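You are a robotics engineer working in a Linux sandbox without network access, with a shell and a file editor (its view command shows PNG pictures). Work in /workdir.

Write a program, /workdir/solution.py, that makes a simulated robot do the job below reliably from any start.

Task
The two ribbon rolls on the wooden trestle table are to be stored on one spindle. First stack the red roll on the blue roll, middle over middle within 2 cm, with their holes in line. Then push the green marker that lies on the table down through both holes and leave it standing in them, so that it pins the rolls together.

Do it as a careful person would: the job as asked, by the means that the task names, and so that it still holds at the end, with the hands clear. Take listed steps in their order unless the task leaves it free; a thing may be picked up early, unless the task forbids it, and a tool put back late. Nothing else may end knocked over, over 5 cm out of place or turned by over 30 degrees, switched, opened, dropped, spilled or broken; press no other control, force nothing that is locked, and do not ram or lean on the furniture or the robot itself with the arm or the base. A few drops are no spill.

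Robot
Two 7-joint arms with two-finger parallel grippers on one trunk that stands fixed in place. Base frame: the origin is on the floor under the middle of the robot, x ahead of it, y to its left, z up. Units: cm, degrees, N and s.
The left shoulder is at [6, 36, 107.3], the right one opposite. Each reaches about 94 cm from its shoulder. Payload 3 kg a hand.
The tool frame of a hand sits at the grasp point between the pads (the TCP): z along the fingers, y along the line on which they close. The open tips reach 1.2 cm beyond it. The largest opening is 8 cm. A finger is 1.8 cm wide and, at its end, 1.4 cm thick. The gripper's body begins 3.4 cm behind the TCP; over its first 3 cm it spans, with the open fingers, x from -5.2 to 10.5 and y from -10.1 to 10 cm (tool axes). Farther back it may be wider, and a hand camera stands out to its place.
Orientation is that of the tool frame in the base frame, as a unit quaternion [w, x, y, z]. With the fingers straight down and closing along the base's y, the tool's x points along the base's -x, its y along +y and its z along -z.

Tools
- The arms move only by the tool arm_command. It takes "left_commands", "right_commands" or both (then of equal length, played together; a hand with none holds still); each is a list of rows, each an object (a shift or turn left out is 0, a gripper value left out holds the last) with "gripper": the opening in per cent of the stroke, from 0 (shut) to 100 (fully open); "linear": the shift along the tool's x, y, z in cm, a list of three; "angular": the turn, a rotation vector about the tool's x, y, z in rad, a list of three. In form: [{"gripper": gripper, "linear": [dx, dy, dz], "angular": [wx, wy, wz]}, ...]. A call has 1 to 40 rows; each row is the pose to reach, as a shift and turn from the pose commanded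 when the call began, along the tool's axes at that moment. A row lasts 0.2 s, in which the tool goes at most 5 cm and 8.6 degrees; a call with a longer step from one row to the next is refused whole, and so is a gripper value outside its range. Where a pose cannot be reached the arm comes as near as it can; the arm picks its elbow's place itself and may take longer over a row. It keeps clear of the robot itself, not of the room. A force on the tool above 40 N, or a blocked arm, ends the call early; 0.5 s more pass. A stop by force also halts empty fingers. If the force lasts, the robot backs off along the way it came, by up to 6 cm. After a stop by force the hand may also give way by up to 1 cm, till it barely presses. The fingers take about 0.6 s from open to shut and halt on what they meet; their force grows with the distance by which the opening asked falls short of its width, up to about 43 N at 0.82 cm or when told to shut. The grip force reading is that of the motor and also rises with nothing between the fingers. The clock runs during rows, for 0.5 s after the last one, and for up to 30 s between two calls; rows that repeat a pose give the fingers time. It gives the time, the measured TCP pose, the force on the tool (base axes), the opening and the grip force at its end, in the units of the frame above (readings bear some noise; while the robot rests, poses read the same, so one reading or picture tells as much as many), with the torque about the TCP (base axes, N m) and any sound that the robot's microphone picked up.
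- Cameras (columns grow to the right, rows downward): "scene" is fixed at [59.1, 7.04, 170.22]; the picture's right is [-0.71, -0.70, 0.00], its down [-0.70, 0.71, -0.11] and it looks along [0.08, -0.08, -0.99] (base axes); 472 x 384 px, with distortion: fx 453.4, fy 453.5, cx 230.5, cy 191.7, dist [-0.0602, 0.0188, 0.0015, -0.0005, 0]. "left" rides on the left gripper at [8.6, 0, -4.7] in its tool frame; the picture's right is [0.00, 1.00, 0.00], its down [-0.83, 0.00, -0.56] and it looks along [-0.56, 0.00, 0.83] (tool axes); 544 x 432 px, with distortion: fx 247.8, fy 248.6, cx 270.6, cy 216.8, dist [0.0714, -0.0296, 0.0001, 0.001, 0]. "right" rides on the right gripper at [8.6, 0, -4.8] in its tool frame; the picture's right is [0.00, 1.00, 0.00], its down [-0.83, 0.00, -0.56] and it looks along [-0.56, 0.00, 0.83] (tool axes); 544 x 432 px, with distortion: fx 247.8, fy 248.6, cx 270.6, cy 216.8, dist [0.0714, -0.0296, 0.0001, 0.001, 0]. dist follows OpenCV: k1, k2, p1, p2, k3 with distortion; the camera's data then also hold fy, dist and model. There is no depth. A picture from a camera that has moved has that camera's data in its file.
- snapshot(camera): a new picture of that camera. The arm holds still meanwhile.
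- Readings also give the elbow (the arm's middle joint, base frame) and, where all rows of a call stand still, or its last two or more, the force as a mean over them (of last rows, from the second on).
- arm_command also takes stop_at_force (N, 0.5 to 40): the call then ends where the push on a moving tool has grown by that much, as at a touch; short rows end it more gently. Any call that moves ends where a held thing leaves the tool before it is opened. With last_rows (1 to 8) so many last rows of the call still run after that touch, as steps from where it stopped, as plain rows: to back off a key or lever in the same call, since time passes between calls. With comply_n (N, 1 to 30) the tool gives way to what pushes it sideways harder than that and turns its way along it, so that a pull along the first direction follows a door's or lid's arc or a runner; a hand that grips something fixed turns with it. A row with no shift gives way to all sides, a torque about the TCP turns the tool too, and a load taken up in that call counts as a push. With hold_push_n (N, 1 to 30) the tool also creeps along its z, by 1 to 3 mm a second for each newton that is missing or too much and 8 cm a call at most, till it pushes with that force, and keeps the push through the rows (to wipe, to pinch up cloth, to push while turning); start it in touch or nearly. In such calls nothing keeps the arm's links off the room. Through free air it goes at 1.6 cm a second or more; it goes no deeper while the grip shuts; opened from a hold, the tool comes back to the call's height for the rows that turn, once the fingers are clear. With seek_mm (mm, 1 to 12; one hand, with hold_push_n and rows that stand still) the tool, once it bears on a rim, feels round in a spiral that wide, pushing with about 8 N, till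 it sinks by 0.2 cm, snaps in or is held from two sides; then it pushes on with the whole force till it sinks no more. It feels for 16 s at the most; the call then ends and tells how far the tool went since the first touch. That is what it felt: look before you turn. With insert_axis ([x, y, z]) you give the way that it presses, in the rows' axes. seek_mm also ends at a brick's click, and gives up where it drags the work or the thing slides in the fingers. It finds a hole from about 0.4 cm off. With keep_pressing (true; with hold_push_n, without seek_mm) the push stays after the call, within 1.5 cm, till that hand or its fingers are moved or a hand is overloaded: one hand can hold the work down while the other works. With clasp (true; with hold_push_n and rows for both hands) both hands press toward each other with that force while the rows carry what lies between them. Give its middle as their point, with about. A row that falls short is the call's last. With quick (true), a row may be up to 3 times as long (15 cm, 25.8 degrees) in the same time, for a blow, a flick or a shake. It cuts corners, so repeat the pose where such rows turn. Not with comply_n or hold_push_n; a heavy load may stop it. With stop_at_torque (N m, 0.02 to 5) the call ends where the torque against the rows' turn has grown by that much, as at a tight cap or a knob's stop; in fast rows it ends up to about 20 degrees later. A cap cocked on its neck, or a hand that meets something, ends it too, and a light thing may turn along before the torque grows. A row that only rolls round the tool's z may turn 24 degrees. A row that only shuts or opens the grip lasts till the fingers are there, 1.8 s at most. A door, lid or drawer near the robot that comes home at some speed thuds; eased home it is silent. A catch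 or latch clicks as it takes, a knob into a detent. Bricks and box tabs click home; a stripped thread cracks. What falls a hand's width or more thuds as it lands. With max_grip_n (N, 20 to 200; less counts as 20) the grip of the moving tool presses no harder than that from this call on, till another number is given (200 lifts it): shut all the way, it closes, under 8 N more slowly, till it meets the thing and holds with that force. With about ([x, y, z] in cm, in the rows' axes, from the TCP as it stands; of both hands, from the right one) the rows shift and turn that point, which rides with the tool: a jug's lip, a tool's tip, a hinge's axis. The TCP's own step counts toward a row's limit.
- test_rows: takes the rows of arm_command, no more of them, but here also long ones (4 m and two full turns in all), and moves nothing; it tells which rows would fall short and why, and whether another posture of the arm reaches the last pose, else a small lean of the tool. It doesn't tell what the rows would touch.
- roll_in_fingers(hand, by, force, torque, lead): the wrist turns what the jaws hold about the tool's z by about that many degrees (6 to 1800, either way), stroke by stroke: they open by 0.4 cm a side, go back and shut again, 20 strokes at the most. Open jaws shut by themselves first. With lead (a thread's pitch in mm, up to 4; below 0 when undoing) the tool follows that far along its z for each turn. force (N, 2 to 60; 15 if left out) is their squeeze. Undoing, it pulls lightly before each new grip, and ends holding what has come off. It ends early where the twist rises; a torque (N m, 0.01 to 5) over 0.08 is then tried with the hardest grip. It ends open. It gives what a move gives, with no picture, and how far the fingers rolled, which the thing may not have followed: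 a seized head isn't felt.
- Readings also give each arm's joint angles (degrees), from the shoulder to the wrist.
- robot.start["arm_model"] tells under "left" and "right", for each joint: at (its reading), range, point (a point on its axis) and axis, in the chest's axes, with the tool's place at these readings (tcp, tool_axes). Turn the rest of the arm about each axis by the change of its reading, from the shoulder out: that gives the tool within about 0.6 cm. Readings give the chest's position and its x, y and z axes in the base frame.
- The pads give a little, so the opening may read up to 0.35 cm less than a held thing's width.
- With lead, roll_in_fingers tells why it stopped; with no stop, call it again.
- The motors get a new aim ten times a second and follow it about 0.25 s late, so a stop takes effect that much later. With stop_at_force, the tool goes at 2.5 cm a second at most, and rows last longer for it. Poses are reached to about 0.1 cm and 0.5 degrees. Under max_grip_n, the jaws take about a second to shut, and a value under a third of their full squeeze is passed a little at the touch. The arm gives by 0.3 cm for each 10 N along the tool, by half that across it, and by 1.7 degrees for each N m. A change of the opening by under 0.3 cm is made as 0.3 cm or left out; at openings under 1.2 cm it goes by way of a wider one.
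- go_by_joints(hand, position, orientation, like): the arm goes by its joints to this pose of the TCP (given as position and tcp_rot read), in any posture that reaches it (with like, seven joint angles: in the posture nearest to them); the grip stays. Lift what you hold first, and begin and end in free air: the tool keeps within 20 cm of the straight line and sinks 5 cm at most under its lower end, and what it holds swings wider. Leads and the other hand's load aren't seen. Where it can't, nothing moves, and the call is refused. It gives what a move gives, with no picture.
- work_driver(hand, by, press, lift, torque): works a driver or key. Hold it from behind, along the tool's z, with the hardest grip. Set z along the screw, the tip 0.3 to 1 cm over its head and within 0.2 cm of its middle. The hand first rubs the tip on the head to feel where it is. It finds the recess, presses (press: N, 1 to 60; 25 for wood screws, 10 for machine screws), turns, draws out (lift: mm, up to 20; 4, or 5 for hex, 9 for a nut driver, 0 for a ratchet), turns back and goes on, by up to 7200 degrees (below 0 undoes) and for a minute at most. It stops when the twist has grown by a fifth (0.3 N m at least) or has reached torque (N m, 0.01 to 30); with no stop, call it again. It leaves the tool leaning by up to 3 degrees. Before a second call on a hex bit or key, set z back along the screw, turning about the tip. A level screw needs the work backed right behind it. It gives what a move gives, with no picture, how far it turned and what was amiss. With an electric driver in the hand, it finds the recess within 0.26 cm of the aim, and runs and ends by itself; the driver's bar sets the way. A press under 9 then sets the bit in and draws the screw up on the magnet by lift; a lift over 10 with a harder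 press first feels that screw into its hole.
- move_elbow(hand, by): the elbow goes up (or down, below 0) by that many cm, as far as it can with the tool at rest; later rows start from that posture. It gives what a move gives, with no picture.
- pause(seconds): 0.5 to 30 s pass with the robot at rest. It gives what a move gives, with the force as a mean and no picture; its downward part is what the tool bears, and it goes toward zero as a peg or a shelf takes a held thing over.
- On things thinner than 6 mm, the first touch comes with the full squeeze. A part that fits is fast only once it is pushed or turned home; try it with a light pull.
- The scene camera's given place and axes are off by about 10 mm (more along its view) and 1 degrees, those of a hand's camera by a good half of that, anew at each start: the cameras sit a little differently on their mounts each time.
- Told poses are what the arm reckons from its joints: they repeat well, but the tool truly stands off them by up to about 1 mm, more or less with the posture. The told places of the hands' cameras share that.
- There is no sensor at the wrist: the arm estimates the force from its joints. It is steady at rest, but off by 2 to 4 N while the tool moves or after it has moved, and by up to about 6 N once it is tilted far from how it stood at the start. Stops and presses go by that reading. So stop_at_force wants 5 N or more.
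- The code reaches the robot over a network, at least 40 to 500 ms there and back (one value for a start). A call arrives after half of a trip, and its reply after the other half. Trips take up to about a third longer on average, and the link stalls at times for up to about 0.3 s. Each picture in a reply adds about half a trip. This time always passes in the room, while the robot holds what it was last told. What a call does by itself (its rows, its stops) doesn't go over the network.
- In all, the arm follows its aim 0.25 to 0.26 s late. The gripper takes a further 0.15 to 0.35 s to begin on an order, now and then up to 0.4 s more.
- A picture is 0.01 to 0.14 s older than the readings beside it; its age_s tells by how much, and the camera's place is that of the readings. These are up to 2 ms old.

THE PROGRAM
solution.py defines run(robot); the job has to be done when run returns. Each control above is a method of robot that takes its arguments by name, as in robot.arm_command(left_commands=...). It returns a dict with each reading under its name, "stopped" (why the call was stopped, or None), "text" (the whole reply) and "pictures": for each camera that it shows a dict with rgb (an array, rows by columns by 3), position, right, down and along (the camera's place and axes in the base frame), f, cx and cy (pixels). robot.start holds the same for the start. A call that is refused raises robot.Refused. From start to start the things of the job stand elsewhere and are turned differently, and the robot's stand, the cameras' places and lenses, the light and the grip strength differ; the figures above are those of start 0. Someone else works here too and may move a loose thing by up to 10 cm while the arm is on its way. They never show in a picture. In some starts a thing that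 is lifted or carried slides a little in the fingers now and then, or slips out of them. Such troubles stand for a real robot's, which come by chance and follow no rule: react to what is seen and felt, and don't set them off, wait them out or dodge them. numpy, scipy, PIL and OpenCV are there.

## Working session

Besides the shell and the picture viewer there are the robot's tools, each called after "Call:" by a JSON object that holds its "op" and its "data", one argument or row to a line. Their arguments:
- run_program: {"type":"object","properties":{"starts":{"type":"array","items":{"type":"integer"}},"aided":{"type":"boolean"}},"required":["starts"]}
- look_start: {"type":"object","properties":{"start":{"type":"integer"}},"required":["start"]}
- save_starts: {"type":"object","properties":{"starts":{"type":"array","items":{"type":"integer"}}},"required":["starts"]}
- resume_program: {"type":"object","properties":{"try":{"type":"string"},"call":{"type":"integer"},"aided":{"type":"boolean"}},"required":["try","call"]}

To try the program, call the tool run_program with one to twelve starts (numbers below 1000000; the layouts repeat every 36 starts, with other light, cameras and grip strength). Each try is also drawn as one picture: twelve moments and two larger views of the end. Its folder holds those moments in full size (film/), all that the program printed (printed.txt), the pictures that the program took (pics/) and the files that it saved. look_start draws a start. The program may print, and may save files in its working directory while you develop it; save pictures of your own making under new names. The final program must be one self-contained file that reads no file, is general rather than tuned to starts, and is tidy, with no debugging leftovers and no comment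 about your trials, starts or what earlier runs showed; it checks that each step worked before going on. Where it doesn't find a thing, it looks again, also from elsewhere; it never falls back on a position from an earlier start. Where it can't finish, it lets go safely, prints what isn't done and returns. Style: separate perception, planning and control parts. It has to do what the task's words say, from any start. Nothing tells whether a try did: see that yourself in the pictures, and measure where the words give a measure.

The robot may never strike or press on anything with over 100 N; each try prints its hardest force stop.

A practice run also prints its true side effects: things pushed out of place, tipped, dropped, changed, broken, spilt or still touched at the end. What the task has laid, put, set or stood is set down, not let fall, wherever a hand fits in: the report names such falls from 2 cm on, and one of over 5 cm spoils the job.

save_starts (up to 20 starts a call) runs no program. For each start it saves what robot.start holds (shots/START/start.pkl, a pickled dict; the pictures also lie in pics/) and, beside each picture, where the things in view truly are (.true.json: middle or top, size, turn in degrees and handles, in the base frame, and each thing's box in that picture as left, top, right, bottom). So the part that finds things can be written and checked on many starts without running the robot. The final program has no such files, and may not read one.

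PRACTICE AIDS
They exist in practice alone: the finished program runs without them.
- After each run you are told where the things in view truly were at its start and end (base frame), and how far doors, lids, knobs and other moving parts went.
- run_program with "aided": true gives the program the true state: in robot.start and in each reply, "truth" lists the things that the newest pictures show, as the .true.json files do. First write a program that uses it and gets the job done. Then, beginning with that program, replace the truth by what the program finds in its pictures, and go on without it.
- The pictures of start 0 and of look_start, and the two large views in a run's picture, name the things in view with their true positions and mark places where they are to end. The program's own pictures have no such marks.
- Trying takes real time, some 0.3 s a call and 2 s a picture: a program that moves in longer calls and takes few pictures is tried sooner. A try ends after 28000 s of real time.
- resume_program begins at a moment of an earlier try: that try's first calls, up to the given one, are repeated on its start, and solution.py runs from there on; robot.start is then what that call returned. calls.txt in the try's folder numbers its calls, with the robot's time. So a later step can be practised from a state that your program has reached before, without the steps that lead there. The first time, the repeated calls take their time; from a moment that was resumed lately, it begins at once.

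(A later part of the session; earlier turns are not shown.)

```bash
        """Places on the table that lie at least that far from its edge."""
        cells = 2 * np.argwhere(self.inland[::2, ::2] >= border)
        return np.column_stack([cells + self.CORNER + 0.5, np.full(len(cells), self.table)])


'''
open('src/e_stereo.py','w').write(s)
sub('src/g_arm.py',[("def inverse(self, origins, axes, seeds, stay=False, steps=40):","def inverse(self, origins, axes, seeds, stay=False, lever=30.0):"),
("have the elbow up or, with `stay`, remain near the seeds.\"\"\"","have the elbow up or, with `stay`, remain near the seeds. `lever` weighs the orientation.\"\"\""),
("        straight = np.radians([-999, -999, -999, 29, -999, -999, -999])\n        for _ in range(steps):","        for _ in range(40):"),
("miss = np.hstack([origins - tips, 30 * Rotation.from_matrix(axes @ tool.transpose(0, 2, 1)).as_rotvec()])","twist = Rotation.from_matrix(axes @ tool.transpose(0, 2, 1)).as_rotvec()\n            miss = np.hstack([origins - tips, lever * twist])"),
("30 * joint_axes]","lever * joint_axes]"),
("np.clip(postures + step, np.maximum(self.low, straight), self.high)","np.clip(postures + step, self.low, self.high)\n            postures[:, 3] = np.maximum(postures[:, 3], self.STRAIGHT_ELBOW)"),
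("whole batch of postures.\"\"\"\n","whole batch of postures.\"\"\"\n    STRAIGHT_ELBOW = np.radians(29)\n"),
("def finger_balls(opening):",'''CAMERA_PLACE = np.array([8.6, 0.0, -4.7])
CAMERA_SLANT = np.radians(34)
FULL_OPENING = 8.0


def tip_depth(axes, opening):
    """How far the lowest corner of the fingertips lies under the tool's point."""
    x, y, z = axes[2]
    return 0.9 * abs(x) + (opening / 2 + 1.4) * abs(y) - 1.2 * z


def finger_balls(opening):''')])
s=open('src/g_arm.py').read().replace("7.5])\n\n\nCAMERA","7.5])\nCAMERA"); open('src/g_arm.py','w').write(s)
E
cat > src/f_world.py <<'E'
class World:
    """What is known of the things of the job and of their surroundings."""
    NAMES = ("red", "blue", "marker")

    def __init__(self):
        self.calibration = Calibration()
        self.surroundings = None
        self.things = {}

    @property
    def table(self):
        return self.calibration.table

    def view(self, reply, camera):
        return self.calibration.correct(View(camera, reply["pictures"][camera]))

    def layer(self, roll):
        """1 for a roll that lies on the table, 2 for one that lies on another roll."""
        return int(np.clip(round((roll.point[2] - self.table) / ROLL_HEIGHT), 1, 2))

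    def stack_offset(self):
        """How far the red roll lies off the blue one's middle; infinite if it isn't lying on it."""
        red, blue = self.things.get("red"), self.things.get("blue")
        if red is None or blue is None or self.layer(red) != 2 or angle_between(red.axis, UP) > 0.01:
            return np.inf
        return float(np.linalg.norm((red.point - blue.point)[:2]))

    def place(self, name, thing):
        """Note where the robot has put a thing, or with None that it is no longer where it was."""
        if name != "marker":
            self.calibration.release(name)
        if thing is None:
            self.things.pop(name, None)
        else:
            self.things[name] = thing

    def sight(self, view, name, around=None, reach=2.5):
        """Look for a thing within `reach` of a place, by default its last one, and note it if found."""
        last = self.things.get(name)
        around = last.point if around is None else around
        if name == "marker":
            thing = find_lying_marker(view, np.append(around[:2], self.table + MARKER_RADIUS), reach)
        else:
            thing = self.sight_roll(view, name, around, reach, self.layer(last) if last else 1)
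        if thing is not None:
            self.things[name] = thing
        return thing

    def sight_roll(self, view, colour, around, reach, layer):
        close = view.name in HANDS and np.linalg.norm(around - view.pose.origin) < 32
        for tried in (layer, 3 - layer) if close and colour == "red" else (layer,):
            height = self.table + tried * ROLL_HEIGHT
            roll = find_roll(view, colour, np.append(around[:2], height), reach)
            if roll is None:
                continue
            if view.name in HANDS:
                roll = self.calibration.add(view, colour, roll, self.layer(roll) if close else tried)
            else:
                ray = roll.point - view.pose.origin
                roll = Roll(view.pose.origin + ray * (height - view.pose.origin[2]) / ray[2], UP)
            if roll is not None:
                return roll
        return None

    def sight_known(self, view):
        """Refresh every thing that this picture shows about where it was."""
        for name in list(self.things):
            if view.shows(view.project(self.things[name].point), 10):
                self.sight(view, name, reach=4.5)

    def sight_stack(self, view, reach=2.5):
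        """Look at the red roll and, if it lies on the blue one, at that too."""
        red = self.sight(view, "red", reach=reach)
        if red is not None and self.layer(red) == 2:
            blue = find_lower_roll(view, red)
            if blue is not None:
                self.place("blue", blue)
        return red


E
cat > src/h_plan.py <<'E'
AZIMUTHS = np.radians(np.arange(0, 360, 15))
MARKER_OPENING = 4.0
MARKER_TILT = np.radians(33)


@dataclass
class Option:
    """A pose to work at, the posture from which to go there in a straight line, and their cost."""
    hand: str
    pose: Pose
    approach: np.ndarray
    cost: float


@dataclass
class Load:
    """A thing in the hand: its name, its pose in the tool frame and, also in that frame,
    the direction that pointed up when it was taken."""
    name: str
    thing: Thing
    up: np.ndarray

    @property
    def sense(self):
        """Which end of the marker sticks out on the camera's side."""
        return 1 if self.thing.axis[0] > 0 else -1


def roll_grasps(roll):
    """Ways to take a roll across its outside, as lists of (cost, poses). Tilted fingers reach
    farther, and farther still if they take the roll high and short of its middle."""
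    lying = swing(UP, roll.axis)
    for cost, degrees, depth, short in ((0.0, 30, 0.4, 0.15), (0.3, 18, 0.55, 0.1), (0.8, 0, 0.7, 0.0),
                                        (0.6, 40, 0.4, 0.2), (2.0, 42, 0.2, 0.65)):
        yield cost, [Pose(roll.point - lying @ (depth * UP + short * heading(azimuth)),
                          lying @ tool_axes(azimuth, np.radians(degrees))) for azimuth in AZIMUTHS]


def marker_grasps(marker, table, for_pinning):
    """Ways to take the lying marker. For pinning, the fingers slant toward the end that goes into the
    holes: the hand then slants as well when the marker is upright, and its camera sees that end."""
    if for_pinning:
        ways = [(0.0, 1, 0.8, MARKER_TILT), (1.5, 1, 3.8, MARKER_TILT),
                (1.5, -1, 1.5, MARKER_TILT), (2.2, -1, 3.6, MARKER_TILT)]
    else:
        ways = [(0.3 * abs(back) + 0.5 * (tilt != MARKER_TILT), sense, back, tilt) for sense in (1, -1)
                for back in (0.0, 3.8, -3.8) for tilt in (MARKER_TILT, 0.0, np.radians(-20))]
    for cost, sense, back, tilt in ways:
        axes = tool_axes(azimuth_of(sense * marker.axis), tilt)
        place = marker.point - sense * back * marker.axis
        yield cost, [Pose(np.append(place[:2], table + tip_depth(axes, 0) + 0.1), axes)]


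def poses_that_put(point, up, goal):
    """Tool poses, all round the vertical, that bring a point of the tool frame to the goal with a
    direction of that frame pointing up."""
    level = swing(tool_axes(0, 0) @ up, UP) @ tool_axes(0, 0)
    return [Pose(goal - axes @ point, axes) for axes in (turn(azimuth * UP) @ level for azimuth in AZIMUTHS)]


def level_heading(pose):
    """The level direction in which the fingers slant or, if they don't, that of the hand's camera."""
    jaw = pose.axes[:, 1]
    ahead = unit(np.cross(UP, jaw))
    return -ahead if ahead @ pose.axes[:, 2] < -0.6 else ahead


def path_to_grasp(pose):
    return [pose.shifted(10 * UP)]


def path_to_lay(pose):
    return [pose.shifted(5 * UP)]


def path_to_stack(pose):
    """First to where the camera sees the blue roll beside the held one, then over it."""
    return [pose.shifted(4 * UP - 7 * level_heading(pose)), pose.shifted(1.5 * UP), pose.shifted(7 * UP)]


def path_to_pin(pose):
    """First to where the camera sees the whole hole, then over it; last the way out afterward."""
    above = pose.shifted((2 * ROLL_HEIGHT + 1.5) * UP)
    return [above.shifted(2 * UP - 5 * level_heading(pose)), above, pose.shifted(-9 * pose.axes[:, 2])]


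class Planner:
    """Chooses hands, poses, postures and routes that are in reach and keep clear of everything."""

    def __init__(self, start, world):
        self.arms = {hand: Arm(start, hand) for hand in HANDS}
        self.world = world
        self.postures = {}
        self.blocked = []
        self.parking = {hand: self.parking_posture(hand) for hand in HANDS}

    def parking_posture(self, hand):
        arm = self.arms[hand]
        origin = arm.shoulder + [39, 0, 5]
        return arm.inverse(origin[None], tool_axes(np.pi, 0)[None], arm.seeds(origin[None])[2])[0][0]

    def range_to(self, hand, points):
        return np.linalg.norm((points - self.arms[hand].shoulder)[..., :2], axis=-1)

    def nearest_hand(self, point):
        return min(HANDS, key=lambda hand: self.range_to(hand, point))

    def gaps(self, hand, postures, extra, skip, other_posture=None):
        """For each posture, the least distance to the table, to the things of the job that are not
        in `skip`, and to all else. `extra` are the balls of the fingers and the load."""
        middles, radii = self.arms[hand].balls(postures, np.vstack([extra, HAND_BALLS]))
        to_table = middles[..., 2] - self.world.table - radii
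        to_things = np.full_like(to_table, 99.0)
        for name, thing in self.world.things.items():
            if name not in skip:
                to_things = np.minimum(to_things, thing.distance(middles) - radii)
        other = HANDS[1 - HANDS.index(hand)]
        other_posture = self.parking[other] if other_posture is None else other_posture
        theirs, their_radii = self.arms[other].balls(other_posture[None], HAND_BALLS[::2])
        to_rest = (np.linalg.norm(middles[:, :, None] - theirs[0], axis=-1) - their_radii).min(axis=2)
        if self.world.surroundings is not None:
            to_rest = np.minimum(to_rest, self.world.surroundings.distance(middles))
        return to_table, to_things.min(axis=1), (to_rest - radii).min(axis=1)

    def strain(self, hand, postures, extra, skip):
        """The cost of standing in these postures; infinite if something is too close."""
        to_table, to_things, to_rest = self.gaps(hand, postures, extra, skip)
        margin = np.degrees(self.arms[hand].margin(postures))
        degrees = np.degrees(postures)
        cost = (0.5 * np.maximum(4.0 - to_rest, 0) ** 2 + 1.5 * np.maximum(1.8 - to_things, 0) ** 2
                + (np.maximum(22 - margin, 0) / 10) ** 2 + (np.maximum(48 - degrees[:, 3], 0) / 9) ** 2
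                + (degrees[:, 2] / 50) ** 2 + (degrees[:, 4] / 100) ** 2)
        allowed = (to_table[:, len(extra):].min(axis=1) > 0.25) & (to_things > 0.3) & (to_rest > 0.3) & (margin > 4)
        return np.where(allowed, cost, np.inf)

    def options(self, hand, poses, path, extra, skip):
        """The poses that this hand can work at, the cheapest first. `path(pose)` gives the further poses
        of that work, which must be reached from the same posture; the approach is the first of them."""
        arm = self.arms[hand]
        poses = [pose for pose in poses if np.linalg.norm(pose.origin - arm.shoulder) < arm.reach]
        if not poses:
            return []
        seeds = arm.seeds(np.array([pose.origin for pose in poses]))
        poses = poses * len(seeds)
        postures, reached = arm.inverse(*stack_poses(poses), seeds.reshape(-1, 7))
        costs = np.full(len(poses), np.inf)
        if reached.any():
            costs[reached] = self.strain(hand, postures[reached], extra, skip)
        kept = np.flatnonzero(np.isfinite(costs))
        if not len(kept):
            return []
        poses, postures, costs = [poses[k] for k in kept], postures[kept], costs[kept]
        approaches = []
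        for stage in zip(*map(path, poses)):
            further, reached = arm.inverse(*stack_poses(stage), postures, stay=True)
            reached &= np.abs(further - postures).max(axis=1) < 0.9
            costs = np.where(reached, np.maximum(costs, self.strain(hand, further, extra, skip)), np.inf)
            approaches.append(further)
        found = [Option(hand, pose, approach, cost + self.misgiving(pose))
                 for pose, approach, cost in zip(poses, (approaches or [postures])[0], costs) if np.isfinite(cost)]
        return sorted(found, key=lambda option: option.cost)

    def misgiving(self, pose):
        """An added cost for poses like those at which the hand was stopped."""
        return sum(12.0 for other in self.blocked if np.linalg.norm(pose.origin - other.origin) < 2.5
                   and np.trace(pose.axes.T @ other.axes) > 1 + 2 * np.cos(0.45))

    @staticmethod
    def effort(first, second):
        return 0.5 * float(np.linalg.norm(first - second))

    def cheapest(self, options):
        return min(options, key=lambda o: o.cost + self.effort(self.postures[o.hand], o.approach), default=None)

    def plan_look(self, hands, point, extra, unlike=None):
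        """A pose whose camera looks at the point from the side and above; with `unlike`, one whose
        axes are turned far from those."""
        poses = []
        for tilt, slant in np.radians([(0, -38), (48, 36)]):
            for azimuth in AZIMUTHS:
                axes = tool_axes(azimuth, tilt)
                eye = point - 23 * (np.sin(slant) * heading(azimuth) - np.cos(slant) * UP)
                poses.append(Pose(eye - axes @ CAMERA_PLACE, axes))
        options = [option for hand in hands for option in self.options(hand, poses, lambda pose: [], extra, ())]
        for option in options if unlike is not None else ():
            option.cost += 4 * (1 + option.pose.axes[:, 1] @ unlike[:, 1])
        return self.cheapest(options)

    def plan_overview(self, hand, points):
        """A zigzag of poses high over the points, from which the camera looks down on the table."""
        arm = self.arms[hand]
        middle = (points.min(axis=0) + points.max(axis=0)) / 2
        azimuth = azimuth_of(middle - arm.shoulder)
        axes = tool_axes(azimuth, np.radians(42))
        distance = np.clip(self.range_to(hand, middle) - 6, 62, 80)
        centre = np.append(arm.shoulder[:2], self.world.table + 36) + distance * heading(azimuth)
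        along = heading(azimuth + np.pi / 2)
        along *= np.sign(along[1] * arm.shoulder[1])
        poses = [Pose(centre - 5.5 * k * along + 2.75 * (-1) ** k * heading(azimuth), axes) for k in range(-3, 4)]
        first = self.cheapest(self.options(hand, poses[:1], lambda pose: [pose, poses[3], poses[-1]],
                                           finger_balls(FULL_OPENING), ()))
        return first, poses

    def plan_grasp(self, name, active):
        """The best grasp from which the thing gets to its goal or, failing that, to a handier place."""
        thing = self.world.things[name]
        fingers = finger_balls(MARKER_OPENING if name == "marker" else FULL_OPENING)
        for direct in (True, False):
            pairs = []
            for cost, poses in (marker_grasps(thing, self.world.table, direct) if name == "marker"
                                else roll_grasps(thing)):
                load = Load(name, thing.seen_from(poses[0]), poses[0].axes[2])
                for hand in HANDS:
                    grasps = self.options(hand, poses, path_to_grasp, fingers, (name,))[:24]
                    puts = grasps and (self.goal_options if direct else self.stopover_options)(hand, load)[:24]
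                    pairs += [(cost + grasp.cost + put.cost + self.effort(grasp.approach, put.approach)
                               + 0.5 * self.effort(self.postures[hand], grasp.approach) + (hand != active), grasp)
                              for grasp in grasps for put in puts]
            if pairs:
                return min(pairs, key=lambda pair: pair[0])[1]
        return None

    def goal_options(self, hand, load):
        """Poses that set the held roll on the blue one, or the held marker into the holes."""
        extra = load_balls(load)
        if load.name == "red":
            goal = self.world.things["blue"].point + ROLL_HEIGHT * UP
            poses = poses_that_put(load.thing.point, load.thing.axis, goal)
            return self.options(hand, poses, path_to_stack, extra, ("red", "blue"))
        poses = poses_that_put(load.thing.end(load.sense), -load.sense * load.thing.axis, self.hole())
        return self.options(hand, poses, path_to_pin, extra, World.NAMES)

    def hole(self):
        """The place on the table under both holes."""
        return np.append((self.world.things["red"].point + self.world.things["blue"].point)[:2] / 2, self.world.table)

    def stopover_options(self, hand, load):
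        """Poses that lay the load on a free place in easy reach of the hand that is nearest its goal."""
        world = self.world
        places = world.surroundings.places(6.0 if load.name == "red" else 9.0)
        here = (world.things[load.name] if load.name in world.things else load.thing.carried_by(
            self.arms[hand].pose(self.postures[hand]))).point
        taker = self.nearest_hand(world.things["blue"].point) if "blue" in world.things else hand
        room = world.surroundings.distance(places + 2 * UP)
        for name, thing in world.things.items():
            if name != load.name:
                room = np.minimum(room, thing.distance(places + UP) + (4 if name == "marker" else 0))
        costs = (0.03 * np.linalg.norm(places - here, axis=1) + 0.1 * np.maximum(14 - room, 0) ** 2
                 + sum(0.03 * np.maximum(np.abs(self.range_to(one, places) - 68) - 7, 0) ** 2 for one in (hand, taker)))
        if load.name in world.things:
            costs[np.linalg.norm((places - here)[:, :2], axis=1) < 6] = np.inf
        if load.name == "red":
            up, height = load.thing.axis, ROLL_HEIGHT
        else:
            up, height = unit(load.up - (load.up @ load.thing.axis) * load.thing.axis), MARKER_RADIUS
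        for _ in range(3):
            if not np.isfinite(costs).any():
                break
            place = places[np.argmin(costs)]
            poses = poses_that_put(load.thing.point, up, place + height * UP)
            options = self.options(hand, poses, path_to_lay, load_balls(load), (load.name,))
            for option in options if load.name == "marker" else ():
                outward = heading(azimuth_of(place - self.arms[taker].shoulder))
                option.cost += 1.5 * (1 - outward @ option.pose.axes @ load.thing.axis)
            if options:
                return sorted(options, key=lambda option: option.cost)
            costs[np.linalg.norm(places - place, axis=1) < 6] = np.inf
        return []

    def route(self, hand, goal, extra):
        """Postures that lead to the goal with the tool on a straight line, raised as far as is needed."""
        arm, start = self.arms[hand], self.postures[hand]
        other = self.postures[HANDS[1 - HANDS.index(hand)]]
        ends = np.array([start, goal])
        origins, axes = arm.forward(ends)[:2]
        for lift in (0, 5, 10, 16, 24):
            raised, reached = arm.inverse(origins + lift * UP, axes, ends, stay=True) if lift else (ends, [True])
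            legs = int(max(np.abs(raised[1] - raised[0]).max() / 1.0, np.linalg.norm(origins[1] - origins[0]) / 30)) + 1
            shares = np.linspace(0, 1, legs + 1)[:, None]
            way = raised[0] + shares * (raised[1] - raised[0])
            if legs > 1:
                line = origins[0] + shares * (origins[1] - origins[0]) + lift * UP
                way[1:-1] = arm.inverse(line[1:-1], axes[:1], way[1:-1], stay=True, lever=0.0)[0]
            way = np.vstack([start, way, goal]) if lift else way
            dense = np.vstack([np.linspace(a, b, 16) for a, b in zip(way, way[1:])])
            to_table, to_things, to_rest = self.gaps(hand, dense, extra, (), other)
            if all(reached) and all(gap.min() > min(wanted, gap[0] - 0.3, gap[-1] - 0.3) for gap, wanted in
                                    ((to_table.min(axis=1), 3.0), (to_things, 2.0), (to_rest, 3.0))):
                return way[1:]
        return None


def stack_poses(poses):
    return np.array([pose.origin for pose in poses]), np.array([pose.axes for pose in poses])


def load_balls(load):
    """The balls of a load and of the fingers that hold it and then let go of it."""
    return np.vstack([finger_balls(MARKER_OPENING if load.name == "marker" else FULL_OPENING), load.thing.balls()])


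E
python3 - <<'E'
p='/workdir/src/g_arm.py'; s=open(p).read()
s=s.replace("        self.shoulder = self.points[0]\n","        self.shoulder = self.points[0]\n        chain = np.array([self.shoulder, self.points[3], self.points[5], self.tool.origin])\n        self.reach = np.linalg.norm(np.diff(chain, axis=0), axis=1).sum()\n")
open(p,'w').write(s)
E
cat > src/i_control.py <<'E'
# ======================================================================================
# Control
# ======================================================================================

class Setback(Exception):
    """A step didn't work; the job goes on from what is known by then."""


class Mover:
    """Moves the hands, and keeps track of their readings and of what they hold."""
    GRIP_FORCE = 35
    TOUCH_FORCE = 6

    def __init__(self, robot, planner):
        self.robot, self.planner = robot, planner
        self.hand = None
        self.load = None
        self.note(robot.start)

    @property
    def pose(self):
        return tool_pose(self.reading, self.hand)

    @property
    def opening(self):
        return self.reading[self.hand + "_grip_width"]

    def note(self, reading):
        self.reading = reading
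        for hand in HANDS:
            self.planner.postures[hand] = np.radians(reading[hand + "_joint angles"])

    def call(self, control, may_touch=False, **arguments):
        """Run one control of the robot. Gives whether a touch ended it; any other stop is a setback."""
        try:
            self.note(control(**arguments))
        except self.robot.Refused as refusal:
            raise Setback(f"a move was refused: {refusal}") from refusal
        stopped = self.reading["stopped"]
        if self.load and ("held thing" in (stopped or "") or self.opening < LEAST_WIDTH[self.load.name]):
            name, self.load = self.load.name, None
            raise Setback(f"the {TITLES[name]} slipped out of the fingers")
        if stopped and not (may_touch and "as much as was asked" in stopped):
            raise Setback(f"a move {stopped}")
        return bool(stopped)

    def command(self, rows, **arguments):
        return self.call(self.robot.arm_command, **{self.hand + "_commands": rows}, **arguments)

    def rows_to(self, goal, shares):
        shift = self.pose.to_local(goal.origin)
        twist = Rotation.from_matrix(self.pose.axes.T @ goal.axes).as_rotvec()
        return [{"linear": (share * shift).tolist(), "angular": (share * twist).tolist()} for share in shares]

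    def glide(self, goal, tolerance=0.15):
        """Go to the goal in a straight line, easing in and out."""
        for _ in range(2):
            distance = np.linalg.norm(goal.origin - self.pose.origin)
            angle = Rotation.from_matrix(self.pose.axes.T @ goal.axes).magnitude()
            count = min(int(max(distance / 1.8, angle / 0.07)) + 2, 40)
            self.command(self.rows_to(goal, (1 - np.cos(np.linspace(0, np.pi, count + 1)[1:])) / 2))
            if np.linalg.norm(goal.origin - self.pose.origin) < tolerance:
                return
        if np.linalg.norm(goal.origin - self.pose.origin) > tolerance + 0.4:
            self.planner.blocked.append(goal)
            raise Setback("the hand fell short of a pose")

    def rise(self, by):
        self.glide(self.pose.shifted(by * UP), tolerance=1.5)

    def lower(self, goal, beyond=0.0, early=0.5):
        """Go down to the goal and `beyond` it, slowly at the end, until something is touched. Gives the
        height of the touch over the goal, or None. A touch more than `early` too high is tried twice."""
        end = goal.shifted(-beyond * UP)
        for force in (self.TOUCH_FORCE, self.TOUCH_FORCE + 3):
            way = max(self.pose.origin[2] - end.origin[2], 0.1)
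            slow = min(beyond + 0.6, way)
            marks = np.concatenate([np.linspace(0, way - slow, min(int((way - slow) / 0.35) + 2, 26))[1:],
                                    np.linspace(way - slow, way, min(int(slow / 0.12) + 2, 16))[1:]])
            if not self.command(self.rows_to(end, marks / way), may_touch=True, stop_at_force=force):
                return None
            height = self.pose.origin[2] - goal.origin[2]
            if height < early:
                break
        return height

    def set_opening(self, width):
        for _ in range(3):
            if abs(self.opening - width) > 0.4:
                self.command([{"gripper": 100 * width / FULL_OPENING}] * 3)

    def shut(self):
        self.command([{"gripper": 0}], max_grip_n=self.GRIP_FORCE)
        for _ in range(4):
            before = self.opening
            self.command([{"gripper": 0}])
            if abs(self.opening - before) < 0.05:
                return

    def let_go(self):
        name, self.load = self.load.name, None
        self.set_opening(MARKER_OPENING + 1.0 if name == "marker" else FULL_OPENING)

    def extra_balls(self):
        return load_balls(self.load) if self.load else finger_balls(self.opening)

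    def travel(self, hand, posture):
        """Bring a hand into a posture through free air, with the other hand parked."""
        other = HANDS[1 - HANDS.index(hand)]
        self.follow_route(other, self.planner.parking[other])
        self.follow_route(hand, posture)

    def follow_route(self, hand, posture):
        if np.abs(self.planner.postures[hand] - posture).max() < 0.1 and posture is self.planner.parking[hand]:
            return
        self.hand = hand
        route = self.planner.route(hand, posture, self.extra_balls())
        if route is None:
            self.planner.blocked.append(self.planner.arms[hand].pose(posture))
            raise Setback("there is no clear way to the next pose")
        for waypoint in route:
            pose = self.planner.arms[hand].pose(waypoint)
            x, y, z, w = Rotation.from_matrix(pose.axes).as_quat()
            self.call(self.robot.go_by_joints, hand=hand, position=pose.origin.tolist(),
                      orientation=[w, x, y, z], like=np.degrees(waypoint).tolist())


TITLES = {"red": "red roll", "blue": "blue roll", "marker": "marker"}
LEAST_WIDTH = {"red": 5.0, "marker": 0.7}
MOST_WIDTH = {"red": 7.1, "marker": 2.0}


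class Job:
    """Works toward the goal step by step, and after any setback from what it then finds."""
    MOST_STEPS = 24
    WELL_STACKED = 0.6

    def __init__(self, robot):
        self.robot = robot
        self.world = World()
        self.planner = Planner(robot.start, self.world)
        self.mover = Mover(robot, self.planner)
        self.pinned = False

    @property
    def stacked(self):
        return self.world.stack_offset() < self.WELL_STACKED

    def run(self):
        self.search_start_pictures()
        for _ in range(self.MOST_STEPS):
            try:
                self.step()
            except Setback as setback:
                print(f"Setback: {setback}.")
                self.get_clear()
            if self.pinned:
                break
        self.finish()

    def step(self):
        load = self.mover.load
        missing = [name for name in World.NAMES if name not in self.world.things and not (load and load.name == name)]
        if self.world.surroundings is None:
            self.survey()
        elif missing and (missing[0] != "marker" or self.stacked):
            self.search(missing[0])
        elif load is None:
            self.fetch("marker" if self.stacked else "red")
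        else:
            wanted = load.name == "red" or self.stacked
            option = self.planner.cheapest(self.planner.goal_options(self.mover.hand, load)) if wanted else None
            if option is None:
                self.lay_down()
            elif load.name == "red":
                self.stack(option)
            else:
                self.pin(option)

    def get_clear(self):
        """After a setback, lift the hand off the table and open it if it holds nothing."""
        mover = self.mover
        if mover.hand is None:
            return
        try:
            height = mover.pose.origin[2] - self.world.table
            clear = 15.0 if mover.load and mover.load.name == "marker" else 9.0
            if height < clear:
                mover.rise(clear - height)
            if mover.load is None:
                mover.set_opening(FULL_OPENING)
        except Setback as setback:
            print(f"Setback: {setback}.")

    def finish(self):
        try:
            if self.mover.load:
                self.lay_down()
            if self.mover.hand:
                self.mover.follow_route(self.mover.hand, self.planner.parking[self.mover.hand])
        except Setback as setback:
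            print(f"Setback: {setback}.")
        if self.pinned:
            print("Done: the red roll lies on the blue one, and the marker stands in both holes.")
        elif self.stacked:
            print("Not done: the rolls are stacked, but the marker doesn't stand in them.")
        else:
            print("Not done: the rolls are not stacked, and the marker doesn't pin them.")

    # ---- Looking

    def picture(self, camera=None):
        camera = camera or self.mover.hand
        return self.world.view(self.robot.snapshot(camera=camera), camera)

    def table_middle(self, scene):
        """Where the scene camera's line of sight meets the table."""
        along = scene.pose.axes[:, 2]
        return scene.pose.origin + along * (self.world.table - scene.pose.origin[2]) / along[2]

    def search_start_pictures(self):
        scene = self.world.view(self.robot.start, "scene")
        for name in World.NAMES:
            self.world.sight(scene, name, self.table_middle(scene), 50)
        for hand in HANDS:
            self.world.sight_known(self.world.view(self.robot.start, hand))

    def survey(self):
        """Take pictures from high above the things: they give the surroundings and what was hidden."""
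        world, mover = self.world, self.mover
        middle = self.table_middle(world.view(self.robot.start, "scene"))
        points = np.array([thing.point for thing in world.things.values()] or [middle])
        hand = self.planner.nearest_hand(world.things["red"].point if "red" in world.things else middle)
        first, poses = self.planner.plan_overview(hand, points)
        if first is None:
            hand = HANDS[1 - HANDS.index(hand)]
            first, poses = self.planner.plan_overview(hand, points)
        if first is None:
            raise Setback("no hand gets above the table")
        mover.travel(hand, first.approach)
        views = []
        for pose in poses:
            if views:
                mover.glide(pose, tolerance=2.0)
            views.append(self.picture())
            world.sight_known(views[-1])
            for name in set(World.NAMES) - set(world.things):
                world.sight(views[-1], name, middle, 45)
        views = [world.calibration.correct(view) for view in views]
        clouds = [measure_depth(view, (before, after), world.table)
                  for before, view, after in zip(views, views[1:], views[2:])]
        world.surroundings = Surroundings(*map(np.concatenate, zip(*clouds)), world.table)

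    def look_at(self, point, hands=HANDS, unlike=None):
        """Bring a hand's camera near a point and take a picture."""
        hands = (self.mover.hand,) if self.mover.load else hands
        option = self.planner.plan_look(hands, point, self.mover.extra_balls(), unlike)
        if option is None:
            raise Setback("no hand gets a view of a place")
        self.mover.travel(option.hand, option.approach)
        return self.picture()

    def search(self, name):
        """Look for a thing whose place isn't known: from here, from above with the arms out of the
        way, and then from close by."""
        world, mover = self.world, self.mover
        here = mover.pose.origin
        if world.sight(self.picture(), name, here, 30):
            return
        scene = self.picture("scene")
        if world.sight(scene, name, self.table_middle(scene), 50):
            return
        if mover.load:
            self.lay_down()
        mover.travel(mover.hand, self.planner.parking[mover.hand])
        for camera in ("scene", *HANDS):
            if world.sight(self.picture(camera), name, self.table_middle(scene), 50):
                return
        self.survey()
        if name not in world.things:
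            raise Setback(f"the {TITLES[name]} is nowhere to be seen")

    def confirm(self, view, name, planned):
        """Where a thing is now, provided that this is close to where the plan has it."""
        thing = self.world.sight(view, name) or self.world.sight(view, name, reach=14)
        if thing is None:
            self.world.place(name, None)
        if thing is None or not thing.near(planned, 1.6, 12):
            raise Setback(f"the {TITLES[name]} is not where it was")
        return thing

    def calibrate(self, grasp):
        """Look at a roll with the hand turned away from how it will grasp, if its camera needs that."""
        rolls = [self.world.things[colour].point for colour in ("red", "blue")]
        nearest = rolls[0] if self.stacked else min(rolls, key=lambda point: self.planner.range_to(grasp.hand, point))
        option = self.planner.plan_look((grasp.hand,), nearest, finger_balls(FULL_OPENING), grasp.pose.axes)
        if option is not None:
            self.mover.travel(option.hand, option.approach)
            self.world.sight_known(self.picture())

    def measure_load(self, view):
        """Measure how the load lies in the fingers. Gives whether that differs from what was planned with."""
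        load, tool = self.mover.load, self.mover.pose
        last = load.thing.carried_by(tool)
        if load.name == "marker":
            thing = find_held_marker(view, tool, last, load.sense)
        else:
            thing = find_held_roll(view, tool, last)
        if thing is None:
            return False
        load.thing = thing.seen_from(tool)
        return not thing.near(last, 1.2, 8)

    # ---- Handling

    def fetch(self, name):
        """Go to a thing, look at it twice on the way down, take it and lift it."""
        world, mover = self.world, self.mover
        planned = world.things[name]
        grasp = self.planner.plan_grasp(name, mover.hand)
        if grasp is None:
            view = self.look_at(planned.point)
            self.confirm(view, name, planned)
            raise Setback(f"no grasp of the {TITLES[name]} is in reach and clear")
        if not world.calibration.is_sure_of(grasp.hand):
            self.calibrate(grasp)
        mover.travel(grasp.hand, grasp.approach)
        mover.set_opening(MARKER_OPENING if name == "marker" else FULL_OPENING)
        thing = self.confirm(self.picture(), name, planned)
        mover.glide(planned.bring_along(grasp.pose, thing).shifted(3.2 * UP))
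        thing = self.confirm(self.picture(), name, planned)
        pose = planned.bring_along(grasp.pose, thing)
        touch = mover.lower(pose, beyond=0.6 if name == "marker" else 0.0, early=0.6)
        if touch is not None and touch > 0.6:
            self.planner.blocked.append(pose)
            raise Setback(f"the hand met something on its way down to the {TITLES[name]}")
        if touch is not None:
            if name == "marker":
                world.calibration.add_touch(mover.pose.origin[2] - tip_depth(mover.pose.axes, MARKER_OPENING))
            mover.glide(mover.pose.shifted(0.1 * UP))
        mover.shut()
        if not LEAST_WIDTH[name] < mover.opening < MOST_WIDTH[name]:
            mover.set_opening(MARKER_OPENING if name == "marker" else FULL_OPENING)
            raise Setback(f"the fingers didn't close on the {TITLES[name]}")
        held = thing.seen_from(mover.pose)
        held.point[1] = 0.0
        mover.load = Load(name, held, mover.pose.axes[2])
        world.place(name, None)
        mover.rise(7.0)
        self.measure_load(self.picture())

    def stack(self, option):
        """Set the held red roll on the blue one, and look whether they lie in line."""
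        world, mover = self.world, self.mover
        planned = world.things["blue"]
        mover.travel(option.hand, option.approach)
        view = self.picture()
        blue = self.confirm(view, "blue", planned)
        goal = Roll(blue.point + ROLL_HEIGHT * UP, UP)

        def aim(view):
            if self.measure_load(view):
                raise Setback("the red roll has shifted in the fingers")
            return mover.load.thing.carried_by(mover.pose).bring_along(mover.pose, goal)

        mover.glide(aim(view).shifted(1.2 * UP))
        pose = aim(self.picture())
        if np.linalg.norm((pose.origin - mover.pose.origin)[:2]) > 0.15:
            mover.glide(pose.shifted(1.0 * UP))
        touch = mover.lower(pose, beyond=0.7)
        if touch is None or touch > 0.7:
            if touch is not None:
                self.planner.blocked.append(pose)
            raise Setback("the red roll didn't come to rest on the blue one")
        mover.let_go()
        world.place("red", goal)
        mover.rise(7.0)
        if world.sight_stack(self.look_at(goal.point, (mover.hand,)), reach=12) is None:
            world.place("red", None)
        if not self.stacked:
            raise Setback("the red roll doesn't lie in line on the blue one")

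    def pin(self, option):
        """Push the held marker down through both holes to the table, leave it and look whether it stands."""
        world, mover = self.world, self.mover
        planned, sense = world.things["red"], mover.load.sense
        mover.travel(option.hand, option.approach)
        view = self.picture()
        if world.sight_stack(view) is None:
            world.place("red", None)
        if not self.stacked or not world.things["red"].near(planned, 1.6, 12):
            raise Setback("the stack is not where it was")
        goal = Marker(self.planner.hole() + MARKER_LENGTH / 2 * UP, -sense * UP)

        def aim(view):
            if self.measure_load(view):
                raise Setback("the marker has shifted in the fingers")
            return mover.load.thing.carried_by(mover.pose).bring_along(mover.pose, goal)

        above = (2 * ROLL_HEIGHT + 1.2) * UP
        mover.glide(aim(view).shifted(above))
        pose = aim(self.picture())
        if np.linalg.norm((pose.origin - mover.pose.origin)[:2]) > 0.15:
            mover.glide(pose.shifted(above))
        touch = mover.lower(pose, beyond=1.0, early=1.0)
        if touch is not None and touch > 1.4:
            raise Setback("the marker didn't go down through both holes")
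        mover.let_go()
        world.place("marker", goal)
        mover.glide(path_to_pin(mover.pose)[-1], tolerance=1.5)
        view = self.picture()
        red = world.sight_stack(view)
        marker = red and find_standing_marker(view, red, sense)
        world.place("marker", marker)
        self.pinned = marker is not None and world.stack_offset() < 1.6
        if not self.pinned:
            raise Setback("the marker doesn't stand in the holes")

    def lay_down(self):
        """Lay the load on a free place of the table, from where it can be taken anew."""
        mover = self.mover
        load = mover.load
        option = self.planner.cheapest(self.planner.stopover_options(mover.hand, load))
        if option is None:
            raise Setback(f"there is no free place for the {TITLES[load.name]}")
        mover.travel(option.hand, option.approach)
        touch = mover.lower(option.pose, beyond=1.0, early=1.0)
        if touch is not None and touch > 1.5:
            self.planner.blocked.append(option.pose)
            raise Setback(f"the {TITLES[load.name]} met something on its way down")
        laid = load.thing.carried_by(option.pose)
        mover.let_go()
        self.world.place(load.name, laid)
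        mover.rise(10.0)
        self.confirm(self.picture(), load.name, laid)


def run(robot):
    Job(robot).run()
E
python3 - <<'E'
p='/workdir/src/c_roll.py'; s=open(p).read()
s=s.replace("def find_lower_roll(",'''def find_held_roll(view, tool, last):
    """The red roll between the fingers, which may have slid or swung since it was `last` known."""
    jaw = tool.axes[:, 1]
    for pitch in np.radians([0, 12, -12, 24, -24, 36, -36]):
        normal = turn(pitch * jaw) @ last.axis
        for drop in (0.0, 0.5, 1.0, -0.5):
            for place in ring_candidates(view, last.point - drop * normal, 1.8, "red", normal, count=1):
                roll, support = fit_roll(view, Roll(place, normal), may_lean=True)
                if support > 0.7 and abs((roll.point - tool.origin) @ jaw) < 0.8:
                    return roll
    return None


def find_lower_roll(''')
open(p,'w').write(s)
E
cat > dev/logger.py <<'E'


# ---- development logger (not part of the final program)
import functools, time as _time
np.set_printoptions(precision=2, suppress=True, linewidth=220)
_log = open('log.txt', 'w')
def _p(*a): print(*a, file=_log, flush=True)
_truth = {}
def _fmt(x):
    if isinstance(x, Thing): return f'{type(x).__name__}({x.point} {x.axis})'
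    if isinstance(x, Option): return f'Option({x.hand} {x.pose.origin} z{x.pose.axes[:,2]} q{np.degrees(x.approach).round()} c{x.cost:.1f})'
    if isinstance(x, float): return f'{x:.2f}'
    if isinstance(x, (str, int, bool, type(None))): return str(x)
    if isinstance(x, View): return x.name
    return '.'
def _wrap(owner, name):
    f = getattr(owner, name) if not isinstance(owner, dict) else owner[name]
    @functools.wraps(f)
    def g(*a, **k):
        t = _time.process_time()
        try: r = f(*a, **k)
        except Setback as e: _p('   !!', name, e); raise
        _p('   ', name, *[_fmt(x) for x in a[1:] if _fmt(x) != '.'], '->', _fmt(r), f'[{_time.process_time()-t:.1f}s]' if _time.process_time()-t > 1 else '')
        return r
    if isinstance(owner, dict): owner[name] = g
    else: setattr(owner, name, g)
for _n in ('find_held_marker', 'find_held_roll', 'find_lower_roll', 'find_standing_marker'): _wrap(globals(), _n)
_wrap(World, 'sight'); _wrap(Planner, 'plan_grasp'); _wrap(Mover, 'lower')
for _n in ('survey', 'search', 'fetch', 'stack', 'pin', 'lay_down', 'calibrate'): _wrap(Job, _n)
class _Robot:
    def __init__(self, r): self.r, self.start, self.Refused, self.n = r, r.start, r.Refused, 0; self.job = None
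    def __getattr__(self, name):
        def g(**k):
            self.n += 1
            try: r = getattr(self.r, name)(**k)
            except self.Refused as e: _p(self.n, name, 'REFUSED', e); raise
            if name == 'snapshot':
                tr = [(t['centre'], t['yaw'], t['tilt']) for t in r.get('truth', []) if t['name'] in ('ribbon roll', 'marker') and t['centre'][0] < 96]
                _p(self.n, 'snap', k['camera'], tr)
                j = self.job
                _snaps.append(dict(n=self.n, pic=r['pictures'][k['camera']], camera=k['camera'], truth=r.get('truth'), calib=j.world.calibration.state.copy(), tool=(j.mover.pose.origin, j.mover.pose.axes) if j.mover.hand else None,
                                   load=j.mover.load and (j.mover.load.name, j.mover.load.thing.point, j.mover.load.thing.axis), things={a: (b.point, b.axis) for a, b in j.world.things.items()}))
            elif 'clock' in r:
                h = k.get('hand') or ('left' if 'left_commands' in k else 'right')
                _p(self.n, name[:3], h[0], r['clock'], r[h+'_position'], np.round(r[h+'_joint angles']), 'F', r[h+'_ft_force'], 'w', r[h+'_grip_width'], (r['stopped'] or '')[:75])
            return r
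        return g
_snaps = []
def run(robot):
    import pickle
    rb = _Robot(robot); job = Job(rb); rb.job = job
    try: job.run()
    finally:
        _p('calib', job.world.calibration.state[0], job.world.calibration.state[5:])
        s = job.world.surroundings
        pickle.dump(dict(snaps=_snaps, room=s and (s.room < 0).sum(2).astype(np.uint8), inland=s and s.inland.astype(np.float32)), open('snaps.pkl', 'wb'))
E
cat > dev/build.sh <<'E'
cd /workdir; if [ "$1" = final ]; then cat src/*.py > solution.py; else cat src/*.py dev/logger.py > solution.py; fi; python3 -m pyflakes solution.py 2>/dev/null; python3 -c "import ast;ast.parse(open('solution.py').read())"
E
cat > dev/t_plan.py <<'E'
from lib import *
import sys,time
for i in range(36):
    s=load(i); r,b,m=truth(i); W=World(); P=Planner(s,W)
    for h in HANDS: P.postures[h]=np.radians(s[h+'_joint angles'])
    W.things={'red':Roll(np.array(r['centre'])+[0,0,1.2],UP),'blue':Roll(np.array(b['centre'])+[0,0,1.2],UP),'marker':Marker(np.array(m['centre']),heading(np.radians(m['yaw']-90)))}
    P.stopover_options=lambda h,l:[]
    t0=time.time(); ov=P.plan_overview(P.nearest_hand(W.things['red'].point),np.array([t.point for t in W.things.values()]))[0]
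    g=P.plan_grasp('red',None); line=f'{i:2d} ov {ov and round(ov.cost,1)} '
    def d(g,name):
        if g is None: return 'RELAY'.ljust(60)
        L=Load(name,W.things[name].seen_from(g.pose),g.pose.axes[2]); o=P.goal_options(g.hand,L)[0]
        return f'{g.hand[0]} t{np.degrees(np.arccos(-g.pose.axes[2,2])):.0f} s{L.sense} c{g.cost:.1f} {np.degrees(g.approach[2:]).round().astype(int)} c{o.cost:.1f} {np.degrees(o.approach[2:]).round().astype(int)}'
    line+=d(g,'red'); W.things['red']=Roll(W.things['blue'].point+2.4*UP,UP)
    line+=' | '+d(P.plan_grasp('marker',g and g.hand),'marker'); print(re.sub(' +',' ',line) if (re:=__import__('re')) else 0,f'{time.time()-t0:.1f}s')
E
sh dev/build.sh; cd dev; python3 t_plan.py
```

```text
 0 ov None l t30 s1 c0.0 [ 2 104 -4 8 -177] c0.0 [ -1 86 -2 13 -176] | l t33 s1 c0.3 [ -15 97 -35 21 -107] c0.6 [ 19 75 63 34 -104] 1.1s
 1 ov None l t30 s1 c0.0 [ 4 72 19 80 41] c0.0 [ -6 102 -6 5 -164] | l t33 s1 c0.2 [-1 59 40 51 96] c0.4 [ 13 66 53 63 -111] 1.8s
 2 ov None l t30 s1 c0.1 [ 8 62 27 58 86] c0.0 [ -1 117 0 -2 -179] | l t33 s1 c0.2 [ -9 84 -34 51 -76] c0.4 [ 11 78 54 68 -119] 1.5s
 3 ov None RELAY | r t33 s1 c0.2 [10 98 38 47 71] c0.6 [ 18 77 64 37 -107] 0.9s
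 4 ov None l t30 s1 c0.0 [ 3 95 16 75 30] c0.0 [ 2 52 9 94 21] | r t33 s1 c0.2 [ 6 74 36 42 95] c0.2 [ 9 64 43 90 -125] 1.9s
 5 ov None l t42 s1 c0.0 [ 2 78 -4 4 -177] c2.5 [ 8 81 -6 0 -183] | r t33 s1 c0.1 [ 4 99 21 73 34] c0.7 [ 20 75 64 28 -102] 1.0s
 6 ov 0.7 r t42 s1 c1.6 [ -5 57 -12 16 -158] c0.2 [ 7 55 34 78 61] | r t33 s1 c0.2 [ -8 106 -37 52 -59] c0.4 [ 11 78 53 70 -120] 1.0s
 7 ov 0.8 l t42 s1 c0.5 [ -1 59 -4 13 -173] c0.2 [ 8 50 35 74 68] | r t33 s-1 c0.2 [ 9 75 33 52 82] c0.2 [ 8 69 44 92 -126] 0.7s
 8 ov None l t30 s1 c0.0 [ 4 84 18 77 36] c0.0 [ 9 118 -8 -3 -183] | RELAY  2.0s
 9 ov None l t30 s1 c0.2 [-5 55 39 55 96] c0.0 [ 1 111 1 1 -182] | l t33 s-1 c0.2 [ -2 64 -5 22 -170] c0.3 [ 11 67 51 71 -114] 0.9s
10 ov None l t30 s1 c0.0 [ -4 99 -19 72 -33] c0.0 [ 2 86 1 13 -183] | l t33 s1 c0.1 [ 8 81 31 63 64] c0.5 [ 17 72 60 39 -104] 1.2s
11 ov None l t30 s1 c0.0 [ 3 100 17 73 29] c0.0 [ 5 125 -3 -7 -183] | l t33 s1 c1.9 [ 55 67 -53 34 -189] c0.3 [ 9 62 45 90 -121] 1.6s
12 ov None RELAY | r t33 s1 c0.2 [-10 104 -40 45 -70] c0.4 [ 15 71 58 49 -107] 1.1s
13 ov None l t30 s1 c0.0 [ 3 125 -10 -2 -173] c0.0 [ -4 96 -6 8 -166] | l t33 s1 c0.1 [ -7 77 -29 68 -61] c0.4 [ 13 55 50 68 -105] 1.8s
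14 ov None l t30 s1 c0.0 [ 3 97 15 75 26] c0.0 [ -4 108 -4 2 -171] | l t33 s1 c0.0 [ -1 71 -4 19 -172] c0.4 [ 12 71 54 65 -114] 1.7s
15 ov None l t30 s1 c0.0 [ 3 108 17 70 27] c0.0 [ -6 128 0 -8 -174] | r t33 s1 c0.1 [ -6 94 -28 67 -49] c0.3 [ 13 59 52 65 -108] 2.1s
16 ov None l t30 s1 c0.1 [ 8 66 28 58 84] c0.0 [ 3 54 14 90 32] | l t33 s1 c1.8 [ 59 76 -59 33 -189] c0.2 [ 7 69 40 96 -132] 1.2s
17 ov 0.7 l t30 s1 c0.0 [ -1 76 -3 21 -173] c0.0 [ -1 90 -1 11 -178] | r t33 s1 c0.1 [ 9 120 -7 -4 -182] c0.4 [ 12 74 55 63 -115] 0.8s
18 ov None l t30 s1 c0.1 [ 7 56 27 60 88] c0.0 [ -3 59 -17 85 -37] | l t33 s-1 c0.0 [ -7 99 -10 6 -160] c0.2 [ 7 80 45 87 -130] 1.2s
19 ov None l t40 s1 c0.7 [ -1 58 -4 16 -173] c0.1 [ 6 52 29 84 54] | r t33 s1 c0.2 [-5 76 47 40 97] c0.3 [ 9 75 47 82 -125] 0.8s
20 ov None l t30 s1 c0.0 [ 3 108 15 71 24] c0.0 [ 0 49 1 98 1] | l t33 s1 c0.2 [ -10 124 -2 -6 -169] c0.1 [ 6 65 34 104 -138] 2.1s
21 ov None l t30 s1 c0.0 [ 4 99 19 71 34] c0.0 [ 7 129 -5 -8 -183] | r t33 s-1 c0.2 [-2 71 42 44 96] c0.1 [ 6 63 32 108 -140] 1.9s
22 ov None r t30 s1 c0.0 [ -3 71 -14 85 -29] c0.0 [ -9 127 -1 -7 -170] | r t33 s1 c0.0 [ 2 73 9 90 18] c0.3 [ 9 80 50 77 -124] 1.6s
23 ov None r t40 s1 c0.1 [ -8 66 -19 16 -144] c0.0 [ -10 84 -11 2 -156] | r t33 s1 c0.0 [ 2 50 9 100 19] c0.7 [ 20 73 63 26 -100] 1.4s
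24 ov None l t30 s1 c0.1 [ 7 70 27 66 69] c0.0 [ -9 111 -7 1 -162] | l t33 s1 c0.1 [ -11 80 -27 25 -121] c0.3 [ 11 57 48 79 -114] 1.3s
25 ov None l t30 s1 c0.1 [ 7 57 27 63 83] c0.0 [ 8 118 -7 -3 -183] | RELAY  1.2s
26 ov None r t30 s1 c0.0 [ -4 73 -15 84 -33] c0.0 [ -7 133 2 -11 -175] | r t33 s1 c0.7 [ 4 142 68 31 57] c0.2 [ 8 66 42 93 -128] 1.4s
27 ov None r t30 s1 c0.1 [ 7 75 26 67 63] c0.0 [ -4 104 -4 4 -171] | r t33 s1 c0.4 [ 11 110 51 17 96] c0.3 [ 12 64 52 67 -111] 1.4s
28 ov None l t30 s1 c0.1 [ 6 74 25 70 59] c0.0 [ 0 123 0 -6 -180] | r t33 s1 c0.4 [ 30 64 -29 26 -185] c0.3 [ 9 66 46 85 -122] 1.1s
29 ov None r t42 s1 c0.0 [ 4 88 -8 -1 -177] c1.2 [ -11 82 -10 0 -156] | r t33 s1 c0.3 [-13 99 -41 29 -91] c0.9 [-23 83 -7 -13 29] 1.1s
30 ov None l t30 s1 c0.0 [ 4 100 20 70 35] c0.0 [ -3 48 -13 93 -30] | r t33 s1 c0.0 [ 5 110 -3 0 -182] c0.2 [ 7 78 42 90 -132] 2.0s
31 ov None l t30 s1 c0.0 [ 3 71 14 85 30] c0.0 [ 3 55 17 88 37] | r t33 s1 c0.3 [-16 104 -40 21 -99] c0.2 [ 7 79 42 91 -133] 2.0s
32 ov None r t30 s1 c0.0 [ -4 79 -18 79 -38] c0.0 [ 0 118 2 67 3] | r t33 s1 c0.2 [ 8 100 35 55 61] c0.0 [ 0 97 3 107 -177] 1.4s
33 ov None l t30 s1 c0.1 [ 8 75 29 58 76] c0.0 [ -9 119 -4 -3 -166] | l t33 s-1 c0.8 [-21 57 58 50 102] c0.3 [ 10 69 49 78 -119] 1.1s
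34 ov None l t30 s1 c0.0 [ -5 75 -12 24 -152] c0.1 [ -3 83 -4 14 -169] | r t33 s1 c0.2 [ 9 87 35 51 75] c0.3 [ 10 56 46 85 -117] 1.2s
35 ov None l t30 s1 c0.0 [ -3 93 -16 76 -29] c0.0 [ -2 85 -3 13 -174] | l t33 s1 c0.1 [ -9 65 -25 34 -120] c0.6 [ 18 75 62 34 -101] 1.2s
```

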